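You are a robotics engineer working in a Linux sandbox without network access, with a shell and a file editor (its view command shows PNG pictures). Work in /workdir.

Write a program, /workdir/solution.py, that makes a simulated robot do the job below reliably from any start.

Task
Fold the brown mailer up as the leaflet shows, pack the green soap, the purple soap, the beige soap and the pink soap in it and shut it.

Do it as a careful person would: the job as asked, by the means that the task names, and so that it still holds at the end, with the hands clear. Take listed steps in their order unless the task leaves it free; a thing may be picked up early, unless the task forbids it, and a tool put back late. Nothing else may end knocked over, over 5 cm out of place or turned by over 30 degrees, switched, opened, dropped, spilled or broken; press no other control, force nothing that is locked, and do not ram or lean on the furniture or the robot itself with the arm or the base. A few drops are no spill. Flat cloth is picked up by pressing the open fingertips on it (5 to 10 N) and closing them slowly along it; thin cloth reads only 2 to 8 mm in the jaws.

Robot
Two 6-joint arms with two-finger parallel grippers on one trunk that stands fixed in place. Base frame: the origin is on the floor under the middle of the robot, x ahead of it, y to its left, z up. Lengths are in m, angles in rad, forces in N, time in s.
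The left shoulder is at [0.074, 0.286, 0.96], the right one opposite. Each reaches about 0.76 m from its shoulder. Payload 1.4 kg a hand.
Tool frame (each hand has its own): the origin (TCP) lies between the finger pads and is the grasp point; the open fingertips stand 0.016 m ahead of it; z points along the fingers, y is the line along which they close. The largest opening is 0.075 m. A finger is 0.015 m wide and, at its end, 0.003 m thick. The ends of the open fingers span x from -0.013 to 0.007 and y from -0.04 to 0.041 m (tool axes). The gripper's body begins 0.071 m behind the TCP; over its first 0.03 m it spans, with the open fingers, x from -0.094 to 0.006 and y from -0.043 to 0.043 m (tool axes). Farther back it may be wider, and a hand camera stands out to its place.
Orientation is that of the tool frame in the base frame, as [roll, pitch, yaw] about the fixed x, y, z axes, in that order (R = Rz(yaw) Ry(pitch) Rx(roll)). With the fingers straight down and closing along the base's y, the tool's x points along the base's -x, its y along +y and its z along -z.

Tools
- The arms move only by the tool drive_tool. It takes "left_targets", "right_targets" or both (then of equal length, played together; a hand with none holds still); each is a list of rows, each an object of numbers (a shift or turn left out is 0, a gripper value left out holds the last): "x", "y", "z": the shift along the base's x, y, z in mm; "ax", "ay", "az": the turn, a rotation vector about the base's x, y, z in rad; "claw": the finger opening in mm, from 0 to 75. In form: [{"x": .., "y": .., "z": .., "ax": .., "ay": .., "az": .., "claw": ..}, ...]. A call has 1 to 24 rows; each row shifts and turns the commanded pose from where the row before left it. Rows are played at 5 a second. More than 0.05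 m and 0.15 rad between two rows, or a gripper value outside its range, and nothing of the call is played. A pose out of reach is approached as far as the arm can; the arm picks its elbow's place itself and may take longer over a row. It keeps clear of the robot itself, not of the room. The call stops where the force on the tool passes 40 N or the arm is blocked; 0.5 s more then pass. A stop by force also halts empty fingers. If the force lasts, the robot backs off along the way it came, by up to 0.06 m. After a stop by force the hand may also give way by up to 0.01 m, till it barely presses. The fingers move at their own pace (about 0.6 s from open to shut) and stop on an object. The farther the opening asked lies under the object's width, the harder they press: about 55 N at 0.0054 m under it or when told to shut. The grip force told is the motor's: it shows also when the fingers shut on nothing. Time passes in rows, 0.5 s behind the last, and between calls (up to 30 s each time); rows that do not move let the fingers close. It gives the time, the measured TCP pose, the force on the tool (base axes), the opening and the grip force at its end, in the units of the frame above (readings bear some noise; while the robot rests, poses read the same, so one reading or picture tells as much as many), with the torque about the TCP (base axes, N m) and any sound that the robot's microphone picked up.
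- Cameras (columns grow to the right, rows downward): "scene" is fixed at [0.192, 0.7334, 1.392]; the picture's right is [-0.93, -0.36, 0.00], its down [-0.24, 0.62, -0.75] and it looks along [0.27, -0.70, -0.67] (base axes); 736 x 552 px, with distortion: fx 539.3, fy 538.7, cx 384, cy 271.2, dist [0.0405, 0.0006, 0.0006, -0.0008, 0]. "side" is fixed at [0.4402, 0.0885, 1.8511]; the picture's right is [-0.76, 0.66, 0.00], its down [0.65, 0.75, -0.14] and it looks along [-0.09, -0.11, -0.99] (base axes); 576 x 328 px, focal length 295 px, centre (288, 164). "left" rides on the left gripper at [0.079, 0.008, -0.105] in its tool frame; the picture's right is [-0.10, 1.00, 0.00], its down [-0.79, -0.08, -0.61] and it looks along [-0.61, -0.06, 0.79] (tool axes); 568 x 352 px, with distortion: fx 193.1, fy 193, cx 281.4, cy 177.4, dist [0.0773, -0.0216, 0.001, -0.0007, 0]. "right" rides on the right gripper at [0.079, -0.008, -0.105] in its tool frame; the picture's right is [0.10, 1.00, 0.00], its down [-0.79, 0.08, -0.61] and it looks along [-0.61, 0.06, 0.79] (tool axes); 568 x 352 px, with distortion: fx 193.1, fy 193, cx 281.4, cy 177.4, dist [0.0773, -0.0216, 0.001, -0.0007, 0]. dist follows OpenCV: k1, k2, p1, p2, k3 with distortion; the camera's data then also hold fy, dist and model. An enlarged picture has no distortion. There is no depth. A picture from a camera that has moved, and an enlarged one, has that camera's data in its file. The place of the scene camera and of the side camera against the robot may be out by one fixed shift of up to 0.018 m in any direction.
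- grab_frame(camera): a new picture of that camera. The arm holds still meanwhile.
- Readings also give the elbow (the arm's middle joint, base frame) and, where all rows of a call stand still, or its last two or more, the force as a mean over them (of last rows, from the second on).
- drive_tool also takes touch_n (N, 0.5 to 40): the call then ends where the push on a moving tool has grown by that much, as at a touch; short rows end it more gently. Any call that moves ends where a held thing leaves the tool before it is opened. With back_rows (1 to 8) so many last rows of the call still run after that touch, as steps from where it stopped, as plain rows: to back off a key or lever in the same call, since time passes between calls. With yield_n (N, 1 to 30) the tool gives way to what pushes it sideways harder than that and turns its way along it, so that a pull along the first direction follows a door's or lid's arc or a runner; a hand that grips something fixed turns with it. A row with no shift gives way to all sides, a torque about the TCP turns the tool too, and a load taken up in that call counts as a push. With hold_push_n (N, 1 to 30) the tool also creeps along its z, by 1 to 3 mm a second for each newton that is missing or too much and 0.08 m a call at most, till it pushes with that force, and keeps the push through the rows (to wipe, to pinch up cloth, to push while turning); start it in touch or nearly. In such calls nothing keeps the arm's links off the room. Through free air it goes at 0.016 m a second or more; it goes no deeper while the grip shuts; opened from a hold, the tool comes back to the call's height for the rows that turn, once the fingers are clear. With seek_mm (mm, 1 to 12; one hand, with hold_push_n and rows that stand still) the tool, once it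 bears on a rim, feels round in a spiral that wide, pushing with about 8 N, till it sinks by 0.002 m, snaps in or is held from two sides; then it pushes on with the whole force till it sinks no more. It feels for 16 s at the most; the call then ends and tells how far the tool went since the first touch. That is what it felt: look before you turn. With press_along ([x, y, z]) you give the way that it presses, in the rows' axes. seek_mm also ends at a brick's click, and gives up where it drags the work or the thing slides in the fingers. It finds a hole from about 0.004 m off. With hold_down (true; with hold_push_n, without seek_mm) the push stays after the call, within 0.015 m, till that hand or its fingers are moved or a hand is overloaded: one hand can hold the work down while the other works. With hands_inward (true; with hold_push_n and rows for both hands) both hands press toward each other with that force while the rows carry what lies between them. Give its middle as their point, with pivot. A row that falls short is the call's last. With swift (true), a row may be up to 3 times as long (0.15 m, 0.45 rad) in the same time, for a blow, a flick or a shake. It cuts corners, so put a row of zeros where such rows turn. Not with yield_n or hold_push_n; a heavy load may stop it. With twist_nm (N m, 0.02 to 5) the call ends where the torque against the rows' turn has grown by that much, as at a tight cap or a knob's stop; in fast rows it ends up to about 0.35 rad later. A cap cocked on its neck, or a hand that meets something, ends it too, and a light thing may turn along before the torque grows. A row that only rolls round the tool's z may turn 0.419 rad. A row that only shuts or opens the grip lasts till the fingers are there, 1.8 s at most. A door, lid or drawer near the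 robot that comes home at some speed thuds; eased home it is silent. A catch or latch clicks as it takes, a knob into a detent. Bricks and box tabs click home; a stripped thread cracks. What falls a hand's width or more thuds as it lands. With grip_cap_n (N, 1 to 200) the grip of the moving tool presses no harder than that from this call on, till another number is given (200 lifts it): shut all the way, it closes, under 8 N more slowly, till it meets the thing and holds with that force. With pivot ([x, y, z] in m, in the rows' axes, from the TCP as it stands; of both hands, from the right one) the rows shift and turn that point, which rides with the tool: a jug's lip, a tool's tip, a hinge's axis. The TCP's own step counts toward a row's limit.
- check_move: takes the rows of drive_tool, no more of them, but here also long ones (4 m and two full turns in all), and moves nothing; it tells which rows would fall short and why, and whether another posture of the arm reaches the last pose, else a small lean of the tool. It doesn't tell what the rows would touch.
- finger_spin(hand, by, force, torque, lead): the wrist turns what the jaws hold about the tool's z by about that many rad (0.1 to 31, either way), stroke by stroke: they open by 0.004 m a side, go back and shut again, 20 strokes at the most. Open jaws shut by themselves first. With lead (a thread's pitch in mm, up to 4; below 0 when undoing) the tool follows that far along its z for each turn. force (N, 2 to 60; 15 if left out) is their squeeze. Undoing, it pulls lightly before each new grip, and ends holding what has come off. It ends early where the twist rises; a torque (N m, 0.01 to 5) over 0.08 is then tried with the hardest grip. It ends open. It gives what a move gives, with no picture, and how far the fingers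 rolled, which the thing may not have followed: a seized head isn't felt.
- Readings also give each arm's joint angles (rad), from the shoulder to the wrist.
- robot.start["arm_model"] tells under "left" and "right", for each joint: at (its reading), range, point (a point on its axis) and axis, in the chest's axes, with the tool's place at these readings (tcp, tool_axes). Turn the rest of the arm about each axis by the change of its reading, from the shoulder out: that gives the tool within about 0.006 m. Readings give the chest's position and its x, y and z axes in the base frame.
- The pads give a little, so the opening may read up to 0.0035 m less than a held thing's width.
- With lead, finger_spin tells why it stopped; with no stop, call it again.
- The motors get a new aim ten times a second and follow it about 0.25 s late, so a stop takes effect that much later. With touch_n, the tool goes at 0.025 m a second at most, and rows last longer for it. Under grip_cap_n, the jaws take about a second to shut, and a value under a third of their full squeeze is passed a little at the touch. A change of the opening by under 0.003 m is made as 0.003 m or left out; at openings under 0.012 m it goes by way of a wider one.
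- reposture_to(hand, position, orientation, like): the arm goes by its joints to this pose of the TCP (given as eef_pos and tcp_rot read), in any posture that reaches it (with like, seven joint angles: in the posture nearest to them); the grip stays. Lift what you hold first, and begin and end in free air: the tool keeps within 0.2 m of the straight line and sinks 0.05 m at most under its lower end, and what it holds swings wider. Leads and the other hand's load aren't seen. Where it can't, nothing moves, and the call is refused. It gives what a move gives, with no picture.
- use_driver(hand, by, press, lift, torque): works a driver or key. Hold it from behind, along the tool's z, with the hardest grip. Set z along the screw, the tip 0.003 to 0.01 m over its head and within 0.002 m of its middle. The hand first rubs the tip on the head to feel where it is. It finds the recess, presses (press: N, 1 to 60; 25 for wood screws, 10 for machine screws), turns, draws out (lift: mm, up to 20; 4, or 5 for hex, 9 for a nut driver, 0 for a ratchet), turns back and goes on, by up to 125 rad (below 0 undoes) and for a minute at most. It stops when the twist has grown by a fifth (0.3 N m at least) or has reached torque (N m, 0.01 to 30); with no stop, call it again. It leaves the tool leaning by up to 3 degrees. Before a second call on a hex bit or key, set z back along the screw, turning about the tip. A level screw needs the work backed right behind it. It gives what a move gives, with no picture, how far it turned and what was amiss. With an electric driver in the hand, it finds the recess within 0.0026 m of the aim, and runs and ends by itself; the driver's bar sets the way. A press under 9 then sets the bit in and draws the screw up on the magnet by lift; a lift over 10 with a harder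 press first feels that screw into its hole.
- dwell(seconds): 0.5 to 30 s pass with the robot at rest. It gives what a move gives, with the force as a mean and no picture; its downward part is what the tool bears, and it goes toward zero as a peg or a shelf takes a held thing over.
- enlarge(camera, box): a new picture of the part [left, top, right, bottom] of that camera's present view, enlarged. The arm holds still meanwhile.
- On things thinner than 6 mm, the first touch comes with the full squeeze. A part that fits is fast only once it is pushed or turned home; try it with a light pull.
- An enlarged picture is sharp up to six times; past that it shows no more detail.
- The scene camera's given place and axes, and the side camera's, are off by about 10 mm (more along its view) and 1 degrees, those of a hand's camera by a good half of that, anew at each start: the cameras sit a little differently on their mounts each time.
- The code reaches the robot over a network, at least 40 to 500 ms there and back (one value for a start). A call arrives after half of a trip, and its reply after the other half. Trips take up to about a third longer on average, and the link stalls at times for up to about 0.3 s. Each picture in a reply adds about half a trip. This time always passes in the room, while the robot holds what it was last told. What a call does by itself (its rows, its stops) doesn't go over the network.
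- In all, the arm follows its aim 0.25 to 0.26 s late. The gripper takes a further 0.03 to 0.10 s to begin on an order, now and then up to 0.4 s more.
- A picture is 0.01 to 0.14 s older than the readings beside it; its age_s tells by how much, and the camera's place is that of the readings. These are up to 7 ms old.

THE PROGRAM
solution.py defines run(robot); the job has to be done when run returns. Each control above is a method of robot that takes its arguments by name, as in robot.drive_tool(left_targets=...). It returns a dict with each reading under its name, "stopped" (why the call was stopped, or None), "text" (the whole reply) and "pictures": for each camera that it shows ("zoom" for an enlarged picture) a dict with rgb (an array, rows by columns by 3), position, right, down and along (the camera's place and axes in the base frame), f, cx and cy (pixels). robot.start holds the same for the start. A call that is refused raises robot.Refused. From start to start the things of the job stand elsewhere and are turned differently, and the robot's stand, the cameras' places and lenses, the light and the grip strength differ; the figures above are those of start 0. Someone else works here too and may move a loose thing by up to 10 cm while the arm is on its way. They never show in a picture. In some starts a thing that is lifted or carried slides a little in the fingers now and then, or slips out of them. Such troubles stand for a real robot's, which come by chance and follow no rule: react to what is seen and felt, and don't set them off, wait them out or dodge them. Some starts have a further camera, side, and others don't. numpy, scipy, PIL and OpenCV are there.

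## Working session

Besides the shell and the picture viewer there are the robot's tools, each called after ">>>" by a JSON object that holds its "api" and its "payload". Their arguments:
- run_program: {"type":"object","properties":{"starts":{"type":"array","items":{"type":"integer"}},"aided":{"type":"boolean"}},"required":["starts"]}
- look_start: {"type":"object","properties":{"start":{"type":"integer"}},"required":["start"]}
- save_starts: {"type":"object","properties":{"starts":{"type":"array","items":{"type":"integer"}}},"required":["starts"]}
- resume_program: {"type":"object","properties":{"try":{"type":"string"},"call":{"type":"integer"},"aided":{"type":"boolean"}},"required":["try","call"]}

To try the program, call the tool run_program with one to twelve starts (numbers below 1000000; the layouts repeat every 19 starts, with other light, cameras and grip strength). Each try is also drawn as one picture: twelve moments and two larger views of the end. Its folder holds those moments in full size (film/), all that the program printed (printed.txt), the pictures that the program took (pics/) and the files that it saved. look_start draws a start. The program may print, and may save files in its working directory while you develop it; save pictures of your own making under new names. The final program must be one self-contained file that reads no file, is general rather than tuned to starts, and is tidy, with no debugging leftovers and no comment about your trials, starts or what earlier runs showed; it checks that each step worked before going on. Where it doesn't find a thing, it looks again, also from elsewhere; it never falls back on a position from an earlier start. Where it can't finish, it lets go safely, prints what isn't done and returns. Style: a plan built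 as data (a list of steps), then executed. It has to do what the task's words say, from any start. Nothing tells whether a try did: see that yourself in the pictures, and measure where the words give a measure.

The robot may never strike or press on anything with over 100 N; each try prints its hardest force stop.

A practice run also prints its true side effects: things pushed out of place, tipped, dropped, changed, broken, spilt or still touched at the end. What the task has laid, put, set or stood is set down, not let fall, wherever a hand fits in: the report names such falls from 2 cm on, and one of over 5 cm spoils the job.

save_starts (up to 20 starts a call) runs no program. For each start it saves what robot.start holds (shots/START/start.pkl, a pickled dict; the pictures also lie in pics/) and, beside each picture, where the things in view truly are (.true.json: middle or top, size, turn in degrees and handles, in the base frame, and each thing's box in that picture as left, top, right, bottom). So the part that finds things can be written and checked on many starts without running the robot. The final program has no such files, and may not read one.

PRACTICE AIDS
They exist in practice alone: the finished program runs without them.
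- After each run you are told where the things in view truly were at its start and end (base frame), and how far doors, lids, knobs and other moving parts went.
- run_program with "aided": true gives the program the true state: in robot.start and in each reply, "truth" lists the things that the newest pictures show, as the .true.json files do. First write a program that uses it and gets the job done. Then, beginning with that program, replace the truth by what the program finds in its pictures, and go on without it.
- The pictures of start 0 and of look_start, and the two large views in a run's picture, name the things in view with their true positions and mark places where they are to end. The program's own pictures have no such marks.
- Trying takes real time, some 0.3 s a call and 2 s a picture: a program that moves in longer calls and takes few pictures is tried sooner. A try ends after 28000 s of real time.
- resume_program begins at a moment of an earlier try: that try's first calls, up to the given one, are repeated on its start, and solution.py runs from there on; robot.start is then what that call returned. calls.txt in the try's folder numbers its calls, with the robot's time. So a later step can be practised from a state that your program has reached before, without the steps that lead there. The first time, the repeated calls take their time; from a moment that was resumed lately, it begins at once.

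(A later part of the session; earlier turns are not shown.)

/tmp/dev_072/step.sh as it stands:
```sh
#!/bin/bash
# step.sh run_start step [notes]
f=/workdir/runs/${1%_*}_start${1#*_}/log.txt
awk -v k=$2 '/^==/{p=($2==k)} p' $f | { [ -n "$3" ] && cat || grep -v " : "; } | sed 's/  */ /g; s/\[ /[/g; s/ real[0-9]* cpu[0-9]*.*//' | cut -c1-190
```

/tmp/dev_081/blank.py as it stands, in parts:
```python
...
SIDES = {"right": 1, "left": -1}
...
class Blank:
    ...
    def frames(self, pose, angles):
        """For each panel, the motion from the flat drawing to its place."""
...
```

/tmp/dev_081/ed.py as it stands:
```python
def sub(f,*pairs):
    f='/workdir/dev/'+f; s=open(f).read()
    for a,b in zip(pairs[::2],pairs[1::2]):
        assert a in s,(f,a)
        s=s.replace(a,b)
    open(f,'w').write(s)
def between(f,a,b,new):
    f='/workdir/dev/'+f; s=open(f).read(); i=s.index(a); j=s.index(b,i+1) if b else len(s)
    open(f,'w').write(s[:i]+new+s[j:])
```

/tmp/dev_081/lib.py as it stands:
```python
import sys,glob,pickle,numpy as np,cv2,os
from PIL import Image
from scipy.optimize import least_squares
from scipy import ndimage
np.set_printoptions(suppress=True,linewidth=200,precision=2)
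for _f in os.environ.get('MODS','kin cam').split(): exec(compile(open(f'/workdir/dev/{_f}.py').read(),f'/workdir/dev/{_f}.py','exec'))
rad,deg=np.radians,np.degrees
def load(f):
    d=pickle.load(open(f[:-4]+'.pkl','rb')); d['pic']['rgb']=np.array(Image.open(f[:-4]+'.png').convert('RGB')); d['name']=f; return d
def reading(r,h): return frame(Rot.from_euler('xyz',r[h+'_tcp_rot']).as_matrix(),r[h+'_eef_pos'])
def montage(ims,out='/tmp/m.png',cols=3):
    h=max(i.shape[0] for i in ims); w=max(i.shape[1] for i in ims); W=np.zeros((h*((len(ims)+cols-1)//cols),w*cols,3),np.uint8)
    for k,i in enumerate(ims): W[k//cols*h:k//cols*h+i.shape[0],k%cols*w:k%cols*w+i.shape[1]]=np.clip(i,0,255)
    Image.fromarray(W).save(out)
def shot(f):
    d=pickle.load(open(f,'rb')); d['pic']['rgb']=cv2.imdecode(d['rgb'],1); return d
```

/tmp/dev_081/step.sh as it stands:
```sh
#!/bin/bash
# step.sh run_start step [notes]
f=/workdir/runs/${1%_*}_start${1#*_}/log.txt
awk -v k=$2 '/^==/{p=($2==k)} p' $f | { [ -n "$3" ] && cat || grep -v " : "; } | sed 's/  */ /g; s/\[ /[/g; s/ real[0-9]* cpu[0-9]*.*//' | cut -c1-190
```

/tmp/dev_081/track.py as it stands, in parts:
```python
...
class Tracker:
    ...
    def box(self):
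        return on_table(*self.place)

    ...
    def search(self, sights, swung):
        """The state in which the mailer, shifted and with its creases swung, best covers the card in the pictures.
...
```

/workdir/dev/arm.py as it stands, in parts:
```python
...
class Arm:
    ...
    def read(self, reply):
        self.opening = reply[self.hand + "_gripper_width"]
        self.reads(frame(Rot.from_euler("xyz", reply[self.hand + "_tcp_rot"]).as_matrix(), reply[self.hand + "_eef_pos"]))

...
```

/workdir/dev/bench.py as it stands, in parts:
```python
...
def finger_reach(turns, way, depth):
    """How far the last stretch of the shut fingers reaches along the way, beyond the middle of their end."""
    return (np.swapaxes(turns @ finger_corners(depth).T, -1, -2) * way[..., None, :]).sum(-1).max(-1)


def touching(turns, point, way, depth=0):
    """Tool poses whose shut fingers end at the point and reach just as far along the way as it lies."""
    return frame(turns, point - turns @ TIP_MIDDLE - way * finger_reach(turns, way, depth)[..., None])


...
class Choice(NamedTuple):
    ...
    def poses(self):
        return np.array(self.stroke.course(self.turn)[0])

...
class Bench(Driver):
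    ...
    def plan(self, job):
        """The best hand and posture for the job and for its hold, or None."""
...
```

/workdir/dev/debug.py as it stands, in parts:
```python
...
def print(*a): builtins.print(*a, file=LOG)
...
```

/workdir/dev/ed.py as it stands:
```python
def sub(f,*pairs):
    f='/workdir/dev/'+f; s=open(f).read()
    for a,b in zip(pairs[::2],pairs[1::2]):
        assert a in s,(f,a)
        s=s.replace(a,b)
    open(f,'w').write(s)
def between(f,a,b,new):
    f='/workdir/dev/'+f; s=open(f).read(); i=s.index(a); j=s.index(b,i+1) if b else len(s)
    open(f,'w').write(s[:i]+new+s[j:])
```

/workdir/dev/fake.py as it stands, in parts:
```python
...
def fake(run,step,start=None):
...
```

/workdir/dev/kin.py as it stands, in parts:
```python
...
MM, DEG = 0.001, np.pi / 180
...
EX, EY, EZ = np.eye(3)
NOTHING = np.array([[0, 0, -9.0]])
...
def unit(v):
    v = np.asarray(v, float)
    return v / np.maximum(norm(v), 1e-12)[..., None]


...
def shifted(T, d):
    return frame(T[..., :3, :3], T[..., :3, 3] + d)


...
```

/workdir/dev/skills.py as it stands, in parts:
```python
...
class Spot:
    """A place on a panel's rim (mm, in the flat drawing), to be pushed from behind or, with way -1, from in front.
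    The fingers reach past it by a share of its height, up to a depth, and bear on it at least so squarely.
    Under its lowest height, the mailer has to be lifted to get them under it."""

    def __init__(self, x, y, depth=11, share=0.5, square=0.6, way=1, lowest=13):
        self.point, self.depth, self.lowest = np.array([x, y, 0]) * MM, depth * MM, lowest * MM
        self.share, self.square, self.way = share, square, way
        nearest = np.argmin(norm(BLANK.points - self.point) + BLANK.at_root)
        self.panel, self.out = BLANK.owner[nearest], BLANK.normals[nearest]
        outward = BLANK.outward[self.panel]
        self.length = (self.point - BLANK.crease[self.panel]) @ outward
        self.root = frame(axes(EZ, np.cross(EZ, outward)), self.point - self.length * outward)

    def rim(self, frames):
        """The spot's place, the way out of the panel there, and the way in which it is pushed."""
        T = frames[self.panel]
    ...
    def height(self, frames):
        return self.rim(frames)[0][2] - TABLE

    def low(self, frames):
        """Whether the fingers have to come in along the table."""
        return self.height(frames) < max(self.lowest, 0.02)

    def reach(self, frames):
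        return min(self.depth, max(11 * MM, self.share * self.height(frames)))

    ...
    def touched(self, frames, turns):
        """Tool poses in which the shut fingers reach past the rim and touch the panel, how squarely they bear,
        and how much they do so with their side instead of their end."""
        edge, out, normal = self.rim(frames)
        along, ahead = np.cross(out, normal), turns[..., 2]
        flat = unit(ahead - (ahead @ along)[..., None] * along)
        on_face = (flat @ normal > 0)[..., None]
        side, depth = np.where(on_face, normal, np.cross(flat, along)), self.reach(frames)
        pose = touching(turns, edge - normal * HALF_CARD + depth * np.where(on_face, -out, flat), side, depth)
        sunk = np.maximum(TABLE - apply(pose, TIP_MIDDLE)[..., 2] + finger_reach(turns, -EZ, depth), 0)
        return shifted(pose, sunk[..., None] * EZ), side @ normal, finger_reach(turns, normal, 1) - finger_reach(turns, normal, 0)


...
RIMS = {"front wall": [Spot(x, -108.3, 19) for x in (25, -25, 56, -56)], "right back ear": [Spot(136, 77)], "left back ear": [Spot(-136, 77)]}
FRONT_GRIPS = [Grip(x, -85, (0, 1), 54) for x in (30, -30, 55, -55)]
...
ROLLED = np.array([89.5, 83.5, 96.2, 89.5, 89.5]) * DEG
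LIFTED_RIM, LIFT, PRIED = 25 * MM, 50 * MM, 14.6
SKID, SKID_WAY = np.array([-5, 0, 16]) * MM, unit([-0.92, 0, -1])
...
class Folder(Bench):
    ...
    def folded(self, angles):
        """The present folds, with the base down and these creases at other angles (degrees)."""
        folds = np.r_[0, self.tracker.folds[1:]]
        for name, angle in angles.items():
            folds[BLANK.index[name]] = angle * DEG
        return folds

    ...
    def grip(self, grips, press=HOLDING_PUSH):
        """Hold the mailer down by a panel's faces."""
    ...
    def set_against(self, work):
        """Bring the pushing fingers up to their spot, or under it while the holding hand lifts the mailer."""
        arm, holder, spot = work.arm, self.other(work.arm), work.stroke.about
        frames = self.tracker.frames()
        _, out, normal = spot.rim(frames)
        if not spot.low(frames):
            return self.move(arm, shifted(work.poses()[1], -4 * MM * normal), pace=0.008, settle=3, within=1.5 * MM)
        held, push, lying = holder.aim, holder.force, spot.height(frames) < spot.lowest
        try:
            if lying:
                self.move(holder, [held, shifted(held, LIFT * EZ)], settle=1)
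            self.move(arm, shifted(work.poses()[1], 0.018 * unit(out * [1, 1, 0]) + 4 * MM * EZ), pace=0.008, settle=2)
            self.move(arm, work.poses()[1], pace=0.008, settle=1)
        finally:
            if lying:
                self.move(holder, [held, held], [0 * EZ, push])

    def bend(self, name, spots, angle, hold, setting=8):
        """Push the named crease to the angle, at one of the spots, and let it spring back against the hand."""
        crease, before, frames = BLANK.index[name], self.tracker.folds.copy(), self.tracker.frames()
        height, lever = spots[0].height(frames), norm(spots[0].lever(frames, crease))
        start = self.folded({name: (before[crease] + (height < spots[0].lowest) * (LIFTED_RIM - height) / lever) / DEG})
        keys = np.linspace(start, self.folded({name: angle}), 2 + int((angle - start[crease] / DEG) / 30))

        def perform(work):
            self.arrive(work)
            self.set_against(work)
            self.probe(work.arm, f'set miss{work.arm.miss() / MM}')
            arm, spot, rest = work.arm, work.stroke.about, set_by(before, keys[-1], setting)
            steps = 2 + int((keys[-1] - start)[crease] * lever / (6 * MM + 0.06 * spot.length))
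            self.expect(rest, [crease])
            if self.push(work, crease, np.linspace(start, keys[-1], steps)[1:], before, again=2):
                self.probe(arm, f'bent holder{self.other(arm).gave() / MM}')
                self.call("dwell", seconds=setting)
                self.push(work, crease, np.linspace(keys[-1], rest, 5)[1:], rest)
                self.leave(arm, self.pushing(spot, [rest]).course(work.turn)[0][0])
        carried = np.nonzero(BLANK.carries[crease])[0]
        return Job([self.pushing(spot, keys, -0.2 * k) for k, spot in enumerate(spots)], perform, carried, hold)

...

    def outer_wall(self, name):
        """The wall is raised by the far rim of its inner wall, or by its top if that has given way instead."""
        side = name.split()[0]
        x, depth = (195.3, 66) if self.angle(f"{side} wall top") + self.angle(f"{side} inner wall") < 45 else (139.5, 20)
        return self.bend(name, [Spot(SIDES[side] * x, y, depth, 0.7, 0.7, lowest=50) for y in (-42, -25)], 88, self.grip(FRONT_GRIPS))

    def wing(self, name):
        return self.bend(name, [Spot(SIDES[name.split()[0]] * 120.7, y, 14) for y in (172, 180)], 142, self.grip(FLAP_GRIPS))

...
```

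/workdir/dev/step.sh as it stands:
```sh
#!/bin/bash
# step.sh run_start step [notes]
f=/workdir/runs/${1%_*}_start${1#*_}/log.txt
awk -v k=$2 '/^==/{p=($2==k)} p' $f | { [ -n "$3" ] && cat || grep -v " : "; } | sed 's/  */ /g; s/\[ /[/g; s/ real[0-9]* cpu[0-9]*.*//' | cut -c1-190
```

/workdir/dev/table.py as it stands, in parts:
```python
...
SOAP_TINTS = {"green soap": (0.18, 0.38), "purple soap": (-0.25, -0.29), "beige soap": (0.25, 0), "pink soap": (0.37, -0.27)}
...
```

```bash
cd /workdir; for s in 25 34 37 30 42 47 48 32 39; do echo "--- $s"; dev/step.sh 085_$s 8 | head -24; dev/step.sh 085_$s 9 | head -24; done | cut -c1-150
```

```text
--- 25
== 8 s12 c444 t799
 c444 bend at[440 200 -95] r s3.1 z[-7 3 -7] x[-1 -10 -3] | hold l s3.1 z[1 2 -10] x[10 0 1]
 c446 look l 0.82 d1.1
 c454 look r 0.87 d1.6
 c464 . set miss[-0.9 0.3 -3.8] tip[184. -42.6 1.5] w0.0 g39 F[1 -1 1] row=1(8) rwtT=0(5) riw=0(4) M(442,204,0,-95,0)
 c480 . bent holder[-3.2 -1.3 -0. ] tip[92.3 -44.6 42.2] w0.0 g38 F[-4 0 -3] row=51(86) rwtT=0(1) riw=0(1)
 c493 survey 0.92 d4.7 row=50(49)
== 9 s13 c493 t870
 c493 bend at[434 200 -95] l s3.4 z[7 3 -7] x[4 -9 0] | hold r s2.9 z[-4 1 -9] x[9 1 -4]
 c495 look r 0.85 d1.1
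 c502 look l 0.77 d4.7 M(444,200,0,-95,0)
 c512 . set miss[0.8 1.2 0.5] tip[-185. -40.9 7.1] w0.0 g43 F[0 -1 2] low=0(8) lwtT=0(4) liw=0(4) M(440,199,0,-95,0)
 c528 . bent holder[-4. -1.3 -0. ] tip[-91.7 -44.6 45.1] w0.0 g43 F[1 -1 0] low=51(87) lwtT=0(1)
 c542 survey 0.90 d3.4 low=49(48) liw=0(1) M(443,203,0,-95,0)
--- 34
== 8 s10 c392 t731
 c392 bend at[456 149 -64] r s2.0 z[-5 2 -8] x[-1 -10 -2] | hold l s3.0 z[0 1 -10] x[-10 0 0]
 c395 look l 0.68 d0.3 fw=86(85)
 c402 look r 0.94 d3.5
 c413 . set miss[1.7 -0. -2.2] tip[187.8 -39.5 3. ] w0.0 g37 F[-1 1 2] row=0(7) rwtT=0(4) riw=0(4)
 c429 . bent holder[-3.9 1.9 -0. ] tip[86.2 -45.5 40.3] w0.0 g37 F[-2 0 0] rbe=88(94) row=51(90) rwtT=0(14) riw=0(8) M(448,151,0,-64,0)
 c443 survey 0.90 d5.9 rbe=87(86) row=58(51) riw=10(8)
== 9 s11 c443 t816
 c443 carry at[454 149 -64] l s3.0 z[0 1 -10] x[-10 0 0] 
 c447 look l 0.72 d0.9
 c456 . carried miss[-3.1 0.3 -1.9] tip[15. -117.9 27. ] w2.1 g54 F[2 0 3] bw=39(34) M(405,47,1,-94,0)
 c464 survey 0.90 d5.0 bw=35
 c464 bend at[412 46 -94] l s3.4 z[7 3 -7] x[4 -9 0] | hold r s3.0 z[-1 1 -10] x[10 0 -1]
 c467 look r 0.79 d2.8 row=55(50) riw=13(8)
 c474 look l 0.73 d3.4
 c484 . set miss[0.7 1. -1.1] tip[-185.3 -41. 6. ] w0.0 g41 F[1 1 -2] low=0(9) lwtT=0(4) liw=0(4) M(409,47,0,-95,0)
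 c500 . bent holder[2.1 1.2 -0. ] tip[-94.8 -39.4 42.2] w0.0 g42 F[4 1 -2] lfe=84(89) low=51(87) lwtT=0(1)
 c514 survey 0.89 d4.9 lfe=84(85) low=50(49) liw=0(1)
--- 37
== 8 s14 c468 t949
 c468 bend at[393 61 -106] r s2.0 z[-6 0 -8] x[-3 -9 2] | hold l s3.1 z[1 0 -10] x[10 0 1]
 c470 look l 0.79 d1.8
 c477 look r 0.89 d4.2
 c488 . set miss[-3.9 -2.5 -3.9] tip[191.1 -26.6 2.5] w0.0 g38 F[-3 -1 -3] bw=34(37) row=0(7) rwtT=1(3) riw=0(3) M(381,64,0,-106,0)
 ! c492 right ft [-6.4, -28.6, 20.4] mine [2.7 29.9 -28.7]
 !! c493 stopped: stopped in row 3 (right hand): the force on the tool passed its limit at 42 N (the readings are from after the
 [('l', array([348.7, 118.3, 769.5]), [0.4, 1.2, 1.4]), ('r', array([313.5, -108.3, 743.5]), [0.6, -0.6, 0.2])]
folding the right outer wall: stopped in row 3 (right hand): the force on the tool passed its limit at 42 N (the readings are from after the stop); th
 c505 survey 0.94 d18.7 row=1(0) M(382,76,0,-104,0)
== 8 s15 c505 t1005
 c505 bend at[389 80 -104] r s2.1 z[-5 2 -8] x[-6 -7 2] | hold l s2.9 z[0 0 -10] x[-10 0 0]
 c508 look l 0.88 d1.8
 c516 look r 0.84 d3.9 rwtT=1(1)
 c527 . set miss[0.2 0.3 -1.9] tip[189.9 -22.8 3.8] w0.0 g39 F[1 -1 2] row=1(9) rwtT=1(5) M(379,79,0,-104,0)
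 !! c531 stopped: stopped in row 3 (right hand): the force on the tool passed its limit at 46 N (the readings are from after the
 [('l', array([342.4, 130.7, 768.9]), [1.0, 3.6, 3.4]), ('r', array([321.8, -95.1, 743.4]), [-0.8, -0.5, 1.2])]
folding the right outer wall: stopped in row 3 (right hand): the force on the tool passed its limit at 46 N (the readings are from after the stop); th
 c544 survey 0.94 d10.8 bw=36(37) row=0(0) M(382,87,0,-103,0)
== 8 s16 c544 t1071
 c544 bend at[390 88 -103] r s2.2 z[-9 0 -5] x[0 -10 0] | hold l s2.9 z[4 0 -9] x[-9 0 -4]
 c547 look l 0.79 d0.8
 c555 look r 0.87 d3.2 rwtT=1(0)
 c565 . set miss[-0.9 1.3 -0.6] tip[179.6 -24.3 11.3] w0.0 g43 F[0 -1 1] fw=89(91) row=0(9) rwtT=1(5) M(375,90,0,-103,0)
== 9 s17 c595 t1160
 c595 bend at[382 93 -103] l s3.3 z[7 3 -7] x[4 -9 0] | hold r s3.0 z[-1 0 -10] x[10 0 -1]
 c598 look r 0.89 d2.3 fw=89(88) row=49(48)
 c606 look l 0.80 d3.2
 c616 . set miss[0.2 -0.1 0.6] tip[-183.9 -41.7 7.3] w0.0 g44 F[1 1 0] low=1(10) lwtT=0(5) liw=0(4)
 c632 . bent holder[0.2 1.7 -0. ] tip[-94.6 -42.9 41.4] w0.0 g44 F[3 2 -2] lbe=87(88) low=51(88) lwtT=0(1) liw=0(1)
 c646 survey 0.94 d1.3 lbe=87(85) low=51(50)
--- 30
== 8 s11 c385 t638
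 c385 bend at[368 62 -90] r s1.6 z[-5 2 -8] x[-1 -10 -2] | hold l s3.0 z[1 2 -10] x[-10 0 -1]
 c388 look l 0.90 d1.9
 c396 look r 0.98 d2.0
 c405 . set miss[-1.3 -1.3 -4.6] tip[189.8 -42.9 1.5] w0.0 g42 F[-1 0 0] row=0(8) rwtT=0(5) riw=0(4) M(359,61,0,-91,0)
 c421 . bent holder[-4.7 -1.5 -0. ] tip[93. -46.5 44.1] w0.0 g42 F[-2 0 -1] rbe=88(89) rfe=85(89) row=51(87) rwtT=0(10) riw=0(13)
 c435 survey 0.93 d11.1 rbe=88(86) row=57(50) riw=7(13) M(359,55,0,-91,0)
== 9 s12 c435 t718
 c435 bend at[363 56 -91] l s2.9 z[5 2 -8] x[6 -7 2] | hold r s3.0 z[-1 2 -10] x[10 0 -1]
 c438 look r 0.93 d2.2 rfe=86(86) row=51(50) rwtT=4(10) riw=16(13)
 c446 look l 0.74 d1.1 M(356,55,0,-91,0)
 c457 . set miss[2.4 1.2 -1.3] tip[-191.4 -22.2 3.4] w0.0 g44 F[1 1 -1] low=0(9) lwtT=0(5) liw=0(5)
 c473 . bent holder[-0.5 2.7 -0. ] tip[-97.5 -21.2 41.6] w0.0 g44 F[2 1 0] row=57(49) riw=7(13) lbe=87(88) lfe=86(89) low=51(86) lwtT=0(12)
 c487 survey 0.91 d1.5 lbe=87(85) lfe=86(86) low=54(49) lwtT=8(12)
--- 42
== 8 s12 c392 t680
 c392 bend at[354 171 -78] r s2.4 z[-5 2 -8] x[-1 -10 -2] | hold l s2.9 z[-2 2 -10] x[-10 0 2]
 c395 look l 0.81 d0.3 fw=81(80)
 c402 look r 0.97 d2.8
 c412 . set miss[2. -1.4 -0.8] tip[189.6 -23.5 5.5] w0.0 g40 F[-3 1 -1] row=-0(6) rwtT=1(4) riw=0(4) M(351,174,0,-78,0)
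 !! c426 left hand o: row 1 (row 1: the arm would meet the other arm; short by 0.007 m and 0.035 rad)
 !! c430 left hand o: row 2 (row 2: the arm would meet the other arm; short by 0.012 m and 0.052 rad)
 !! c434 left hand o: row 2 (row 2: the arm would meet the other arm; short by 0.008 m and 0.035 rad)
 !! c438 left hand o: row 2 (row 2: the arm would meet the other arm; short by 0.009 m and 0.035 rad)
 c440 . bent holder[-18.1 23.6 -0. ] tip[63. -38.3 42.9] w0.0 g40 F[-1 0 -1] rbe=84(94) rfe=87(90) row=51(90) rwtT=0(12) riw=0(19) M(337,196,0,-77,0)
 c454 survey 0.87 d28.8 bw=45 rbe=84(83) rfe=87(86) row=63(51) rwtT=6(12)
== 9 s13 c454 t770
 c454 carry at[335 195 -76] r s3.0 z[-1 1 -10] x[10 0 -1] 
 c457 look r 0.71 d0.7
 c465 . carried miss[-0.4 0.3 0.4] tip[160.1 -16.1 29. ] w1.9 g53 F[0 1 -2] bw=45(40) M(416,96,0,-87,0)
 c473 survey 0.80 d0.3
 c476 survey 0.79 d0.0
 c480 survey 0.84 d2.7 bw=40 rwtT=9(12)
 c480 bend at[416 95 -86] l s3.2 z[7 3 -7] x[4 -9 0] | hold r s2.9 z[-3 2 -10] x[10 0 -3]
 c483 look r 0.66 d0.7
 c491 look l 0.64 d0.6
 c500 . set miss[-2.2 -0.4 -0.3] tip[-184.3 -27.1 7. ] w0.0 g41 F[9 10 -7] low=0(10) lwtT=0(5) liw=0(4)
 c516 . bent holder[3.5 -1.2 -0. ] tip[-91.2 -22.8 42.6] w0.0 g41 F[16 10 -9] lbe=88(91) lfe=85(89) low=51(89) lwtT=0(12) M(420,94,0,-88,0)
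 c530 survey 0.78 d0.0 lbe=88(86) lfe=85(83) low=51(51)
 c533 survey 0.73 d0.0
 c537 survey 0.85 d3.2 bw=45 row=59(50) lwtT=9(12) liw=6(6)
--- 47
== 8 s12 c437 t742
 c437 bend at[414 127 -86] r s3.0 z[-5 5 -7] x[-5 -8 -3] | hold l s3.0 z[0 2 -10] x[-10 0 0]
 c440 look l 0.94 d1.5
 c447 look r 0.88 d2.8
 c457 . set miss[1. 0.4 -1.2] tip[186. -41.3 5. ] w0.0 g42 F[-2 2 -2] row=0(9) rwtT=1(5) riw=0(4)
 c474 . bent holder[0.4 0.5 -0. ] tip[93.3 -42.6 41.7] w0.0 g42 F[-6 2 -4] row=51(89)
 c488 survey 0.90 d2.8 row=53(51)
== 9 s13 c488 t821
 c488 carry at[414 128 -86] l s3.0 z[0 2 -10] x[-10 0 0] 
 c492 look l 0.90 d1.3
 c499 . carried miss[3.7 0.2 -0.7] tip[109.1 -64.5 27.4] w2.0 g58 F[0 -2 0] bw=41(36) M(422,51,0,-85,0)
 c507 survey 0.88 d2.6 bw=36
 c507 bend at[418 50 -86] l s3.2 z[7 3 -7] x[4 -9 0] | hold r s3.0 z[0 2 -10] x[10 0 0]
 c510 look r 0.84 d1.7
 c518 look l 0.78 d2.5
 c527 . set miss[0.4 2. -1.7] tip[-185.8 -24. 5.2] w0.0 g44 F[2 1 -2] low=0(8) lwtT=0(5) liw=0(4)
 c543 . bent holder[1. 0.4 -0. ] tip[-92.8 -23.2 41.4] w0.0 g44 F[3 2 -1] low=51(85) lwtT=0(10) liw=0(9)
 c557 survey 0.84 d6.0 low=55(48)
--- 48
== 8 s11 c402 t814
 c402 bend at[361 107 -97] r s2.3 z[-5 2 -8] x[-6 -7 2] | hold l s2.9 z[0 1 -10] x[-10 0 0]
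 c405 look l 0.89 d1.8
 c412 look r 0.95 d2.2
 c422 . set miss[-0.6 -0.3 -0.8] tip[190.2 -25.4 3.9] w0.0 g41 F[-3 0 -2] row=0(8) rwtT=0(4) riw=0(4) M(358,112,0,-97,0)
 ! c426 right ft [-8.1, -29.7, 25.5] mine [6.8 31.4 -33.2]
 !! c427 stopped: stopped in row 2 (right hand): the force on the tool passed its limit at 42 N (the readings are from after the
 [('l', array([301.7, 162.2, 770. ]), [1.2, 2.6, 4.0]), ('r', array([319.2, -71.2, 742.4]), [1.6, -1.1, -0.1])]
folding the right outer wall: stopped in row 2 (right hand): the force on the tool passed its limit at 42 N (the readings are from after the stop); th
 c440 survey 0.90 d22.5 M(359,128,0,-94,0)
== 8 s12 c440 t882
 c440 bend at[355 126 -95] r s2.3 z[-9 0 -5] x[0 -10 0] | hold l s3.0 z[1 1 -10] x[10 0 1]
 c442 look l 0.88 d1.0
 c449 look r 0.80 d3.2 bw=44(42) row=1(0) rwtT=0(0) riw=0(1)
 c459 . set miss[1.4 1. 0.4] tip[178.3 -40.1 11.2] w0.0 g43 F[1 0 2] row=1(10) rwtT=0(5) riw=0(5) M(351,128,0,-94,0)
 c475 . bent holder[-8. 1. -0.] tip[89.2 -48.8 43.2] w0.0 g43 F[-5 0 -1] rbe=88(90) rfe=85(90) row=51(90) rwtT=0(1) riw=0(1)
 c488 survey 0.91 d10.7 rbe=88(86) row=52(51)
== 9 s13 c488 t965
 c488 bend at[347 126 -94] l s2.9 z[5 2 -8] x[6 -7 2] | hold r s3.0 z[-1 1 -10] x[10 0 -1]
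 c491 look r 0.87 d2.0 rfe=85(86)
 c499 look l 0.82 d2.7
 c507 . set miss[1.6 0.7 -0.3] tip[-189.3 -23. 5. ] w0.0 g42 F[0 1 1] low=0(9) lwtT=0(5) liw=0(4) M(348,128,0,-94,0)
 c523 . bent holder[-4. 1.1 0. ] tip[-93.4 -29.9 41.4] w0.0 g42 F[2 1 -1] low=51(88) lwtT=0(11) liw=0(8)
 c537 survey 0.90 d3.1 low=60(50)
--- 32
== 8 s12 c468 t829
 c468 bend at[460 171 -110] r s2.9 z[-5 2 -8] x[-4 -9 0] | hold l s3.1 z[1 2 -10] x[10 0 1]
 c470 look l 0.77 d0.6
 c477 look r 0.91 d1.7
 c487 . set miss[-2.9 -1.5 -3.1] tip[190.3 -27.4 2. ] w0.0 g40 F[5 -1 7] fw=77(78) row=0(9) rwtT=-0(5) riw=0(4) M(464,173,0,-110,0)
 c501 survey 0.94 d4.4 bw=41(40) lid=-3(-1) M(465,176,0,-110,0)
== 8 s13 c501 t878
 c501 bend at[457 173 -110] r s2.9 z[-7 0 -7] x[0 10 0] | hold l s3.0 z[-3 2 -9] x[10 1 -3]
 c503 look l 0.92 d0.7
 c510 look r 0.96 d2.0 row=1(-0) rwtT=-0(0) riw=0(1)
 c520 . set miss[-0.4 1.8 -3.2] tip[179.2 -46.3 5.8] w0.0 g42 F[-8 3 -8] row=1(10) rwtT=-0(5) riw=0(4)
 c536 . bent holder[-2.2 0. 0. ] tip[88.6 -45.9 43.9] w0.0 g42 F[-12 3 -9] rbe=88(90) row=51(90) rwtT=-0(1) riw=0(1)
 c550 survey 0.94 d1.4 rbe=88(87)
== 9 s14 c550 t960
 c550 bend at[456 175 -110] l s3.3 z[5 5 -7] x[7 -7 0] | hold r s3.0 z[-4 2 -9] x[9 1 -4]
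 c553 look r 0.88 d2.1 row=52(51)
 c561 look l 0.78 d1.4
 c572 . set miss[-0.2 0.2 -0.6] tip[-187.1 -42.1 5. ] w0.0 g38 F[0 0 2] low=0(6) lwtT=0(3) M(465,173,0,-110,0)
 c588 . bent holder[-4.1 -0.7 -0. ] tip[-92.1 -50.2 41.2] w0.0 g38 F[-1 1 0] low=51(-0)
 c602 survey 0.95 d4.3 low=1(0) M(463,177,0,-110,0)
== 9 s15 c602 t1041
 c602 bend at[455 175 -111] l s3.0 z[5 5 -7] x[5 -8 -3] | hold r s2.8 z[-5 2 -8] x[9 1 -5]
 c605 look r 0.81 d0.8
 c613 look l 0.83 d0.9
 c624 . set miss[-1.4 -1.3 -1.5] tip[-184.8 -42.9 4.9] w0.0 g39 F[-1 -1 4] low=1(8) liw=0(4) M(459,175,0,-110,0)
 c640 . bent holder[-7.8 1.3 0. ] tip[-91.6 -51.1 39.1] w0.0 g39 F[2 1 -1] low=51(85) lwtT=0(11)
 c654 survey 0.92 d6.5 low=56(48)
--- 39
== 8 s11 c381 t753
 c381 bend at[347 112 -102] r s1.2 z[-5 -2 -8] x[7 3 -6] | hold l s2.9 z[2 1 -10] x[10 0 2]
 c383 look l 0.84 d0.6
 c392 look r 0.88 d1.9
 c401 . set miss[-1.6 -6.8 -0.5] tip[209.6 -42.5 1.7] w0.0 g39 F[-11 -1 -16] bw=43(42) M(347,115,0,-102,0)
 c421 survey 0.90 d6.8
== 8 s12 c421 t820
 c421 bend at[341 114 -102] r s1.2 z[-6 0 -8] x[8 0 -6] | hold l s2.9 z[1 1 -10] x[-10 0 -1]
 c424 look l 0.86 d0.5
 c432 look r 0.76 d3.0
 c440 . set miss[-2. -6.2 -0.1] tip[207.5 -25.8 2.4] w0.0 g36 F[-10 3 -18] M(340,117,0,-101,0)
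 ! c444 right ft [-5.5, -19.0, 27.5] mine [7.3 19.9 -32.7]
 ! c445 right ft [-6.2, -22.5, 27.3] mine [6.6 21.8 -33.6]
 ! c446 right ft [-5.5, -22.1, 29.2] mine [7. 22.8 -35.2]
 !! c447 stopped: stopped in row 2 (right hand): the force on the tool passed its limit at 41 N (the readings are from after the
 [('l', array([289. , 182.6, 770.1]), [0.5, 1.5, 1.1]), ('r', array([274.9, -78.7, 745.3]), [0.0, -0.1, 1.2])]
folding the right outer wall: stopped in row 2 (right hand): the force on the tool passed its limit at 41 N (the readings are from after the stop); th
 c461 survey 0.90 d5.5 lfe=91(90)
== 8 s13 c461 t894
 c461 bend at[333 116 -101] r s0.6 z[-5 -2 -8] x[8 -1 -5] | hold l s2.8 z[4 0 -9] x[-9 0 -4]
 c464 look l 0.74 d0.4
 c470 look r 0.85 d2.0
 c480 . set miss[-0.1 -5.2 -0.3] tip[207.4 -24.5 1.9] w0.0 g40 F[-8 -1 -12] fw=87(88) M(334,121,0,-101,0)
 ! c489 right ft [-0.7, -22.2, 21.4] mine [-1.6 20.9 -24.5]
```

```bash
cd /workdir; cp -r dev /tmp/dev_085; cat dev/blank.py | sed -n 1,109p | cut -c1-170
```

```text
# ---------------------------------------------------------------- the mailer

HALF_CARD = 1 * MM
SIDES = {"right": 1, "left": -1}
ENDS = {"back": 1, "front": -1}
SLOT = [(79.1, 17.8), (83.3, 17.8), (83.3, 41.5), (79.1, 41.5)]


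def mirrored(half):
    """A panel's outline from its half at x > 0."""
    return half + [(-x, y) for x, y in half[::-1]]


def cut_panels():
    """The flat blank in mm, x to its right, y to its lid: name -> (parent, crease point, outward way, outline).
    The base has a crease against the table, about which it rises when the lid outweighs it."""
    arc = np.linspace(0, np.pi / 2, 6)
    notch = [(11 * np.cos(a), -108.3 + 11 * np.sin(a)) for a in arc[:-1]]
    corner = [(49.8 + 23 * np.cos(a), 241.6 + 23 * np.sin(a)) for a in arc]
    panels = {
        "base": (None, (0, 56.2), (0, -1), mirrored([(87.1, -56.2), (87.1, 56.2)])),
        "front wall": ("base", (0, -56.2), (0, -1), mirrored([(84, -56.2), (84, -108.3)] + notch)),
        "back wall": ("base", (0, 56.2), (0, 1), mirrored([(84, 56.2), (84, 108.3)])),
        "lid": ("back wall", (0, 108.3), (0, 1), mirrored([(76.8, 108.3), (76.8, 217.6)])),
        "tuck flap": ("lid", (0, 217.6), (0, 1), mirrored([(72.8, 217.6)] + corner)),
    }
    ear = [(84, 58.8), (132, 58.8), (136, 62.8), (136, 90.8), (112, 104.8), (84, 106.3)]
    wing = [(76.8, 110.8), (84, 112.3), (91, 115.7), (98, 122.1), (105.8, 131.5), (113.7, 144.4), (120.7, 157.3),
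            (120.7, 196.8), (76.8, 212.1)]
    inner = [(145.5, 53.6), (195.3, 50.5), (195.3, 40.5), (197.7, 38.5), (197.7, 21), (195.3, 19)]
    for side, s in SIDES.items():
        def add(name, parent, half, both=False, end=1):
            points = half + [(x, -y) for x, y in half[::-1]] if both else half
            panels[f"{side} {name}"] = (parent, (s * half[0][0], 0), (s, 0), [(s * x, end * y) for x, y in points])
        for end, e in ENDS.items():
            add(f"{end} ear", f"{end} wall", ear, end=e)
        add("outer wall", "base", [(87.1, 57), (139.5, 57)], True)
        add("wall top", f"{side} outer wall", [(139.5, 54), (145.5, 53.6)], True)
        add("inner wall", f"{side} wall top", inner, True)
        add("wing", "lid", wing)
    return panels


class Blank:
    """The blank's shape: its panels and creases, with points on the panels' rims and faces."""

    def __init__(self):
        panels = cut_panels()
        self.names = list(panels)
        self.index = {name: i for i, name in enumerate(self.names)}
        self.parent = [self.index.get(p[0], -2) for p in panels.values()]
        self.crease = np.array([[*p[1], 0] for p in panels.values()]) * MM
        self.outward = np.array([[*p[2], 0] for p in panels.values()], float)
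        self.axis = np.cross(self.outward, EZ)
        self.carries = np.eye(len(panels), dtype=bool)
        for i, parent in list(enumerate(self.parent))[1:]:
            self.carries[:, i] |= self.carries[:, parent]
        self.outline = [np.array([[x, y, 0] for x, y in p[3]]) * MM for p in panels.values()]
        slots = [np.array([[s * x, e * y, 0] for x, y in SLOT]) * MM for s in (1, -1) for e in (1, -1)]
        self.map = np.full((1200, 1200), -1, np.int16)
        rim = []
        for i, outline in list(enumerate(self.outline)) + [(-1, slot) for slot in slots]:
            cv2.fillPoly(self.map, [np.round((outline[:, :2] * 2000 + 600) * 16).astype(np.int32)], i, shift=4)
            after = np.roll(outline, -1, 0)
            turn = np.sign(np.cross(outline, after)[:, 2].sum() * (i + 0.5))
            for a, b in zip(outline, after):
                count = int(norm(b - a) / (4 * MM) + 0.3)
                rim += [(a + (k + 0.5) / count * (b - a), np.cross(unit(b - a), EZ) * turn, max(i, 0)) for k in range(count)]
        self.points, self.normals, self.owner = map(np.array, zip(*rim))
        self.beyond = self.panel_at(self.points + self.normals * 0.9 * MM)
        self.at_root = self.beyond == np.take(self.parent, self.owner)
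        self.hinged = np.bincount(self.owner, self.at_root) * 4 * MM
        rims = [np.vstack([np.linspace(a, b, 1 + int(norm(b - a) / 0.02), endpoint=False) for a, b in zip(outline, np.roll(outline, -1, 0))])
                for outline in self.outline]
        self.rim, self.rim_ends = np.vstack(rims), np.cumsum([len(rim) for rim in rims])[:-1]
        self.rim_owner = np.repeat(np.arange(len(rims)), [len(rim) for rim in rims])
        grid = np.stack(np.meshgrid(np.arange(-200, 201, 8), np.arange(-108, 270, 8), [0]), -1).reshape(-1, 3) * MM
        self.face = grid[self.panel_at(grid) >= 0]
        self.skin = np.vstack([self.points, self.face])
        self.skin_owner = np.r_[self.owner, self.panel_at(self.face)]

    def panel_at(self, flat):
        cell = np.clip(np.round(flat[..., :2] * 2000 + 600), 0, 1199).astype(int)
        return self.map[cell[..., 1], cell[..., 0]]

    def frames(self, pose, angles):
        """For each panel, the motion from the flat drawing to its place."""
        R = rot(self.axis * angles[:, None])
        out = frame(R, self.crease - turned(R, self.crease))
        out[0] = pose @ out[0]
        for i in range(1, len(out)):
            out[i] = out[self.parent[i]] @ out[i]
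        return out

    def hinges(self, frames):
        """A point on each crease, and each crease's direction."""
        return turned(frames[:, :3, :3], self.crease) + frames[:, :3, 3], turned(frames[:, :3, :3], self.axis)

    def cloud(self, frames):
        T = frames[self.skin_owner]
        return turned(T[:, :3, :3], self.skin) + T[:, :3, 3]


BLANK = Blank()
BASE, FRONT, BACK, LID, FLAP = range(5)
LEAST_TILT = 10 * DEG
```

```bash
cd /workdir; export OMP_NUM_THREADS=1 OPENBLAS_NUM_THREADS=1; cat > /tmp/t1.py <<'E'
exec(open('/workdir/dev/fake.py').read())
def ow(self,name):
    return self.bend(name,[Spot(SIDES[name.split()[0]]*x,-57,19) for x in (130,)],88,self.grip(FRONT_GRIPS))
b=fake('085',13,33)
def desc(c):
    R = b.tracker.box()[:3, :3].T @ c.poses()[0][:3, :3]
    return f'{c.arm.hand[0]} s{c.score:.1f} z{np.round(R[:, 2] * 10).astype(int)} x{np.round(R[:, 0] * 10).astype(int)}'
b.fixed=NOTHING; b.soaps=dict.fromkeys(SOAP_TINTS); b.tray=None
for name in ('right outer wall','left outer wall'):
  for p in [(0.41,0.05,-90),(0.35,0.11,-102),(0.33,0.13,-43),(0.46,0.17,-110),(0.44,0.2,-95),(0.36,0.06,-90),(0.41,0.1,-63),(0.46,0.1,-90)]:
    b.tracker.place[:]=p[0],p[1],p[2]*DEG; t0=time.time()
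    w=b.plan(ow(b,name))
    print(name[0],p, w and (desc(w.work),desc(w.hold)), round(time.time()-t0))
E
python3 /tmp/t1.py
```

```text
r (0.41, 0.05, -90) ('r s0.3 z[-3  7 -7] x[9 4 0]', 'l s3.0 z[ 3  1 -9] x[-10   0  -3]') 1
r (0.35, 0.11, -102) None 0
r (0.33, 0.13, -43) ('r s3.1 z[-3  8 -5] x[-9 -4  0]', 'l s1.8 z[ -1   1 -10] x[-10   0   1]') 0
r (0.46, 0.17, -110) ('r s0.7 z[-3  7 -7] x[9 4 0]', 'l s2.7 z[ 3  1 -9] x[-10   0  -3]') 0
r (0.44, 0.2, -95) ('r s1.2 z[-6  6 -5] x[ 8  5 -3]', 'l s3.0 z[  0   1 -10] x[-10   0   0]') 0
r (0.36, 0.06, -90) None 0
r (0.41, 0.1, -63) ('r s3.1 z[-3  8 -5] x[-9 -4  0]', 'l s3.0 z[  1   1 -10] x[-10   0  -1]') 0
r (0.46, 0.1, -90) ('r s3.0 z[-3  8 -5] x[-9 -4  0]', 'l s3.0 z[  1   1 -10] x[-10   0  -1]') 0
l (0.41, 0.05, -90) ('l s0.9 z[-3  7 -7] x[ 8 -2 -5]', 'r s1.9 z[-8  1 -6] x[ 6  1 -8]') 0
l (0.35, 0.11, -102) None 0
l (0.33, 0.13, -43) None 0
l (0.46, 0.17, -110) ('l s3.1 z[ 3  8 -5] x[ 9 -4  0]', 'r s2.9 z[-4  1 -9] x[ 9  0 -4]') 0
l (0.44, 0.2, -95) ('l s3.1 z[ 3  8 -5] x[ 9 -4  0]', 'r s2.9 z[-4  1 -9] x[ 9  0 -4]') 0
l (0.36, 0.06, -90) None 0
l (0.41, 0.1, -63) ('l s-0.6 z[ 0  6 -8] x[-9  3  2]', 'r s2.6 z[-7  1 -7] x[ 7  1 -7]') 0
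l (0.46, 0.1, -90) ('l s2.4 z[ 3  8 -5] x[ 9 -4  0]', 'r s3.0 z[ -1   1 -10] x[10  0 -1]') 0
```

```bash
cd /workdir; for d in runs/085_*; do echo "${d#runs/085_start}: $(grep -E '^(OK|FAIL)' $d/printed.txt | cut -c1-260)"; done; ls runs | sed 's/_.*//' | uniq | tail -3; du -sh runs; df -h /workdir | tail -1
```

```text
25: OK t2322 real4400  0 1pppppcb 2 3cb 4b 5h 6b 7b 8b 9b 10cii 11r 12i 13r!r!r!r 14t!!t 15ct 16t 17tct 18b 19cb 20t 21cs 22t
26: FAIL t82 real112  0!!
30: OK t1781 real3693  0 1ppb 2 3pb 4cpb 5h 6b 7b 8b 9b 10ci 11rs 12i 13r 14ct 15t 16t 17t 18cb 19b 20t 21cs 22t
32: FAIL t2405 real4370  0 1pbb 2 3cpb 4pb 5chct 6b 7b 8bb 9bb 10ci 11r 12i 13r 14ct 15t 16ctct!!!!!!!
33: FAIL t1179 real2664  0 1ppb 2 3cppb 4pb 5ht 6b 7b 8bcbbbb
34: OK t1930 real3921  0 1ppb 2cb 3 4pb 5ch 6b 7b 8b 9cb 10i 11r 12i 13r 14t! 15t 16ct 17t 18cb 19b 20t 21cs 22t
37: OK t2483 real4783  0 1ppbb 2 3pcpb 4ppb 5h 6cb 7b 8b!b!b 9b 10ci 11cr 12i 13r 14ct 15tt 16tt 17tt 18cb 19b 20t 21cs 22t
39: FAIL t1095 real2436  0 1ppb 2 3cpb 4pb 5h 6b 7b 8bb!bb!b!
41: FAIL t38 real70  0!!
42: OK t1838 real3726  0 1pppb 2cb 3 4pb 5ht 6b 7b 8b 9cb 10i 11rs 12i 13r 14ct 15t 16t 17t 18b 19b 20t 21s 22t
47: OK t1972 real4020  0 1ppb 2 3cpbb 4pb 5ch 6b 7b 8b 9cb 10i 11r 12i 13r!r 14ct 15t 16t 17t 18cb 19b 20ctt 21cs 22t
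48: OK t2132 real4366  0 1ppb 2 3cpb 4pb 5ch 6b 7b 8b!b 9b 10ci 11r 12i 13r 14ct 15t 16t 17t 18cb 19b 20t 21cs 22t
083
084
085
4.5G	runs
/dev/vda        252G  6.0G   76G   8% /
```

```bash
cd /workdir; export OMP_NUM_THREADS=1 OPENBLAS_NUM_THREADS=1; cat > /tmp/ed1.py <<'E'
exec(open('/workdir/dev/ed.py').read())
sub('skills.py',
"""        return shifted(pose, sunk[..., None] * EZ), side @ normal, finger_reach(turns, normal, 1) - finger_reach(turns, normal, 0)
""",
"""        square = unit(side + ~on_face * finger_slope(turns, side)[..., None] * flat) @ normal
        return shifted(pose, sunk[..., None] * EZ), square, finger_slope(turns, normal)
""")
sub('bench.py',
"""def touching(""",
"""def finger_slope(turns, way):
    return finger_reach(turns, way, 1) - finger_reach(turns, way, 0)


def touching(""")
E
python3 /tmp/ed1.py; cat > /tmp/t2.py <<'E'
exec(open('/workdir/dev/fake.py').read())
import re
b=fake('085',13,33); b.tracker.place[:]=0
spots={1:('front wall',RIMS['front wall'][0],{}),2:('front wall',RIMS['front wall'][0],{}),3:('right back ear',RIMS['right back ear'][0],{}),4:('left back ear',RIMS['left back ear'][0],{}),
 6:('right front ear',Spot(124,-98),{'front wall':85}),7:('left front ear',Spot(-124,-98),{'front wall':85}),18:('right wing',Spot(120.7,172,14),{'back wall':90}),19:('left wing',Spot(-120.7,172,14),{'back wall':90})}
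res={}
for f in glob.glob('/workdir/runs/08[2345]_*/log.txt'):
    for l in open(f):
        if l.startswith('=='): k=int(l.split()[1])
        m=re.search(r'bend at.*? s(\S+) z\[(.*?)\] x\[(.*?)\]',l)
        if m and k in spots:
            z,x=[unit(np.array(m[i].split(),float)) for i in (2,3)]; x=unit(x-z*(x@z)); R=np.column_stack([x,np.cross(z,x),z])
            name,sp,o=spots[k]; b.tracker.folds[:]=0; sq=[]
            for a in (30,60,100,140):
                sq.append(sp.touched(b.tracker.frames(b.folded({**o,name:a})),R)[1])
            res.setdefault(k,[]).append(round(float(min(sq)),2))
for k in sorted(res): print(k,sorted(res[k]))
E
python3 /tmp/t2.py
```

```text
1 [-0.22, 0.21, 0.25, 0.43, 0.54, 0.63, 0.63, 0.69, 0.7, 0.7, 0.71, 0.71, 0.74, 0.74, 0.74, 0.75, 0.83, 0.83, 0.83, 0.84, 0.84, 0.84, 0.91, 0.91, 0.91, 0.95]
2 [0.25, 0.75]
3 [0.6, 0.64, 0.73, 0.73, 0.73, 0.73, 0.73, 0.73, 0.73, 0.75, 0.78, 0.78, 0.78, 0.79, 0.84, 0.91, 0.91, 0.91]
4 [0.43, 0.73, 0.84, 0.84, 0.84, 0.84, 0.84, 0.84, 0.84, 0.84, 0.84, 0.91, 0.91, 0.91, 0.91, 0.91, 0.91, 0.91, 0.91]
6 [0.73, 0.91, 0.93, 1.0, 1.0, 1.0, 1.0, 1.0, 1.0, 1.0, 1.0, 1.0, 1.0, 1.0, 1.0, 1.0, 1.0, 1.0, 1.0]
7 [0.7, 0.94, 1.0, 1.0, 1.0, 1.0, 1.0, 1.0, 1.0, 1.0, 1.0, 1.0, 1.0, 1.0, 1.0, 1.0, 1.0, 1.0, 1.0]
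18 [0.91, 0.91, 0.93, 0.93, 0.97, 0.97, 1.0, 1.0, 1.0, 1.0, 1.0, 1.0]
19 [0.61, 1.0, 1.0, 1.0, 1.0, 1.0, 1.0, 1.0, 1.0, 1.0, 1.0, 1.0]
```

```bash
cd /workdir; export OMP_NUM_THREADS=1 OPENBLAS_NUM_THREADS=1; cat > /tmp/ed2.py <<'E'
exec(open('/workdir/dev/ed.py').read())
between('skills.py','    def outer_wall(','    def wing(','''    def outer_wall(self, name):
        return self.bend(name, [Spot(SIDES[name.split()[0]] * 130, -57, 19, 0.6)], 88, self.grip(FRONT_GRIPS))

''')
sub('skills.py',
'''    The fingers reach past it by a share of its height, up to a depth, and bear on it at least so squarely.
    Under its lowest height, the mailer has to be lifted to get them under it."""

    def __init__(self, x, y, depth=11, share=0.5, square=0.6, way=1, lowest=13):
        self.point, self.depth, self.lowest = np.array([x, y, 0]) * MM, depth * MM, lowest * MM
        self.share, self.square, self.way = share, square, way
''','''    The fingers reach past it by up to a depth, and bear on it at least so squarely."""

    def __init__(self, x, y, depth=11, square=0.45, way=1):
        self.point, self.depth, self.square, self.way = np.array([x, y, 0]) * MM, depth * MM, square, way
''',
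"< max(self.lowest, 0.02)","< 0.02",
"self.share * self.height(frames)","self.height(frames) / 2",
"spot.height(frames) < spot.lowest","spot.height(frames) < LYING_RIM",
"height < spots[0].lowest","height < LYING_RIM",
"LIFTED_RIM, LIFT, PRIED = 25 * MM, 50 * MM, 14.6","LYING_RIM, LIFTED_RIM, LIFT, PRIED = 13 * MM, 25 * MM, 50 * MM, 14.6")
E
python3 /tmp/ed2.py; python3 /tmp/t1.py 2>&1 | head -3; sed -i 's/w=b.plan(ow(b,name))/w=b.plan(b.outer_wall(name))/' /tmp/t1.py; python3 /tmp/t1.py; cat runs/085_start26/log.txt | cut -c1-150; cat runs/085_start41/log.txt | cut -c1-250; ls runs/085_start26 runs/085_start41; cat dev/pics.py
```

```text
r (0.41, 0.05, -90) ('r s0.3 z[-3  7 -7] x[9 4 0]', 'l s3.0 z[ 3  1 -9] x[-10   0  -3]') 1
r (0.35, 0.11, -102) None 0
r (0.33, 0.13, -43) ('r s3.1 z[-3  8 -5] x[-9 -4  0]', 'l s1.8 z[ -1   1 -10] x[-10   0   1]') 0
r (0.41, 0.05, -90) ('r s0.3 z[-3  7 -7] x[9 4 0]', 'l s3.0 z[ 3  1 -9] x[-10   0  -3]') 1
r (0.35, 0.11, -102) None 0
r (0.33, 0.13, -43) ('r s3.1 z[-3  8 -5] x[-9 -4  0]', 'l s1.8 z[ -1   1 -10] x[-10   0   1]') 0
r (0.46, 0.17, -110) ('r s0.7 z[-3  7 -7] x[9 4 0]', 'l s2.7 z[ 3  1 -9] x[-10   0  -3]') 0
r (0.44, 0.2, -95) ('r s1.2 z[-6  6 -5] x[ 8  5 -3]', 'l s3.0 z[  0   1 -10] x[-10   0   0]') 0
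r (0.36, 0.06, -90) None 0
r (0.41, 0.1, -63) ('r s3.1 z[-3  8 -5] x[-9 -4  0]', 'l s3.0 z[  1   1 -10] x[-10   0  -1]') 0
r (0.46, 0.1, -90) ('r s3.0 z[-3  8 -5] x[-9 -4  0]', 'l s3.0 z[  1   1 -10] x[-10   0  -1]') 0
l (0.41, 0.05, -90) None 0
l (0.35, 0.11, -102) None 0
l (0.33, 0.13, -43) None 0
l (0.46, 0.17, -110) ('l s3.1 z[ 3  8 -5] x[ 9 -4  0]', 'r s2.9 z[-4  1 -9] x[ 9  0 -4]') 0
l (0.44, 0.2, -95) ('l s3.1 z[ 3  8 -5] x[ 9 -4  0]', 'r s2.9 z[-4  1 -9] x[ 9  0 -4]') 0
l (0.36, 0.06, -90) None 0
l (0.41, 0.1, -63) None 0
l (0.46, 0.1, -90) ('l s2.4 z[ 3  8 -5] x[ 9 -4  0]', 'r s3.0 z[ -1   1 -10] x[10  0 -1]') 0
== 0 s0 c0 t0 real0 cpu1 finding the mailer
  c20 look l 0.20 d0.0 M(286,258,0,-103,0)
  c24 look l 0.14 d0.0
  c28 look l 0.25 d0.0
  c32 look l 0.22 d0.0
finding the mailer: the blank or the tray is nowhere to be seen
== 0 s1 c32 t38 real53 cpu5 finding the mailer
  c52 look l 0.18 d0.0
  c56 look l 0.15 d0.0
  c60 look l 0.27 d0.0
  c64 look l 0.20 d0.0
finding the mailer: the blank or the tray is nowhere to be seen
== 0 s2 c64 end
== 0 s0 c0 t0 real0 cpu1 finding the mailer
  c20 look l 0.98 d22.2 M(464,264,0,-112,0)
  c23 look r 0.97 d22.7
   !! c24 left hand o: row 10 (row 10: the arm would meet the other arm; short by 0.027 m and 0.017 rad)
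finding the mailer: it found no way there; nothing moved
== 0 s1 c25 t37 real51 cpu7 finding the mailer
finding the mailer: it found no way there; nothing moved
== 0 s2 c26 end
runs/085_start26:
c0005_left.pkl
c0007_left.pkl
c0009_left.pkl
c0012_right.pkl
c0014_right.pkl
c0016_right.pkl
c0019_left.pkl
c0020_right.pkl
c0023_left.pkl
c0024_right.pkl
c0027_left.pkl
c0028_right.pkl
c0031_left.pkl
c0032_right.pkl
c0037_left.pkl
c0039_left.pkl
c0041_left.pkl
c0044_right.pkl
c0046_right.pkl
c0048_right.pkl
c0051_left.pkl
c0052_right.pkl
c0055_left.pkl
c0056_right.pkl
c0059_left.pkl
c0060_right.pkl
c0063_left.pkl
c0064_right.pkl
calls.txt
film
film.png
log.txt
pics
printed.txt
solution.py
state00.pkl
state01.pkl
state02.pkl

runs/085_start41:
c0005_left.pkl
c0007_left.pkl
c0009_left.pkl
c0012_right.pkl
c0014_right.pkl
c0016_right.pkl
c0019_left.pkl
c0020_right.pkl
c0023_right.pkl
calls.txt
film
film.png
log.txt
pics
printed.txt
solution.py
state00.pkl
state01.pkl
state02.pkl
import sys,os; sys.path.insert(0,'/workdir/dev')
from lib import *
ims=[]
for c in map(int,sys.argv[2:]):
    d=pickle.load(open(glob.glob(f'/workdir/runs/{sys.argv[1]}/c{c:04d}_*.pkl')[0],'rb')); im=cv2.imdecode(d['rgb'],1); cv2.putText(im,str(c),(4,14),0,0.5,(255,255,0)); ims.append(im)
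montage(ims,cols=int(os.environ.get('C',3)))
```

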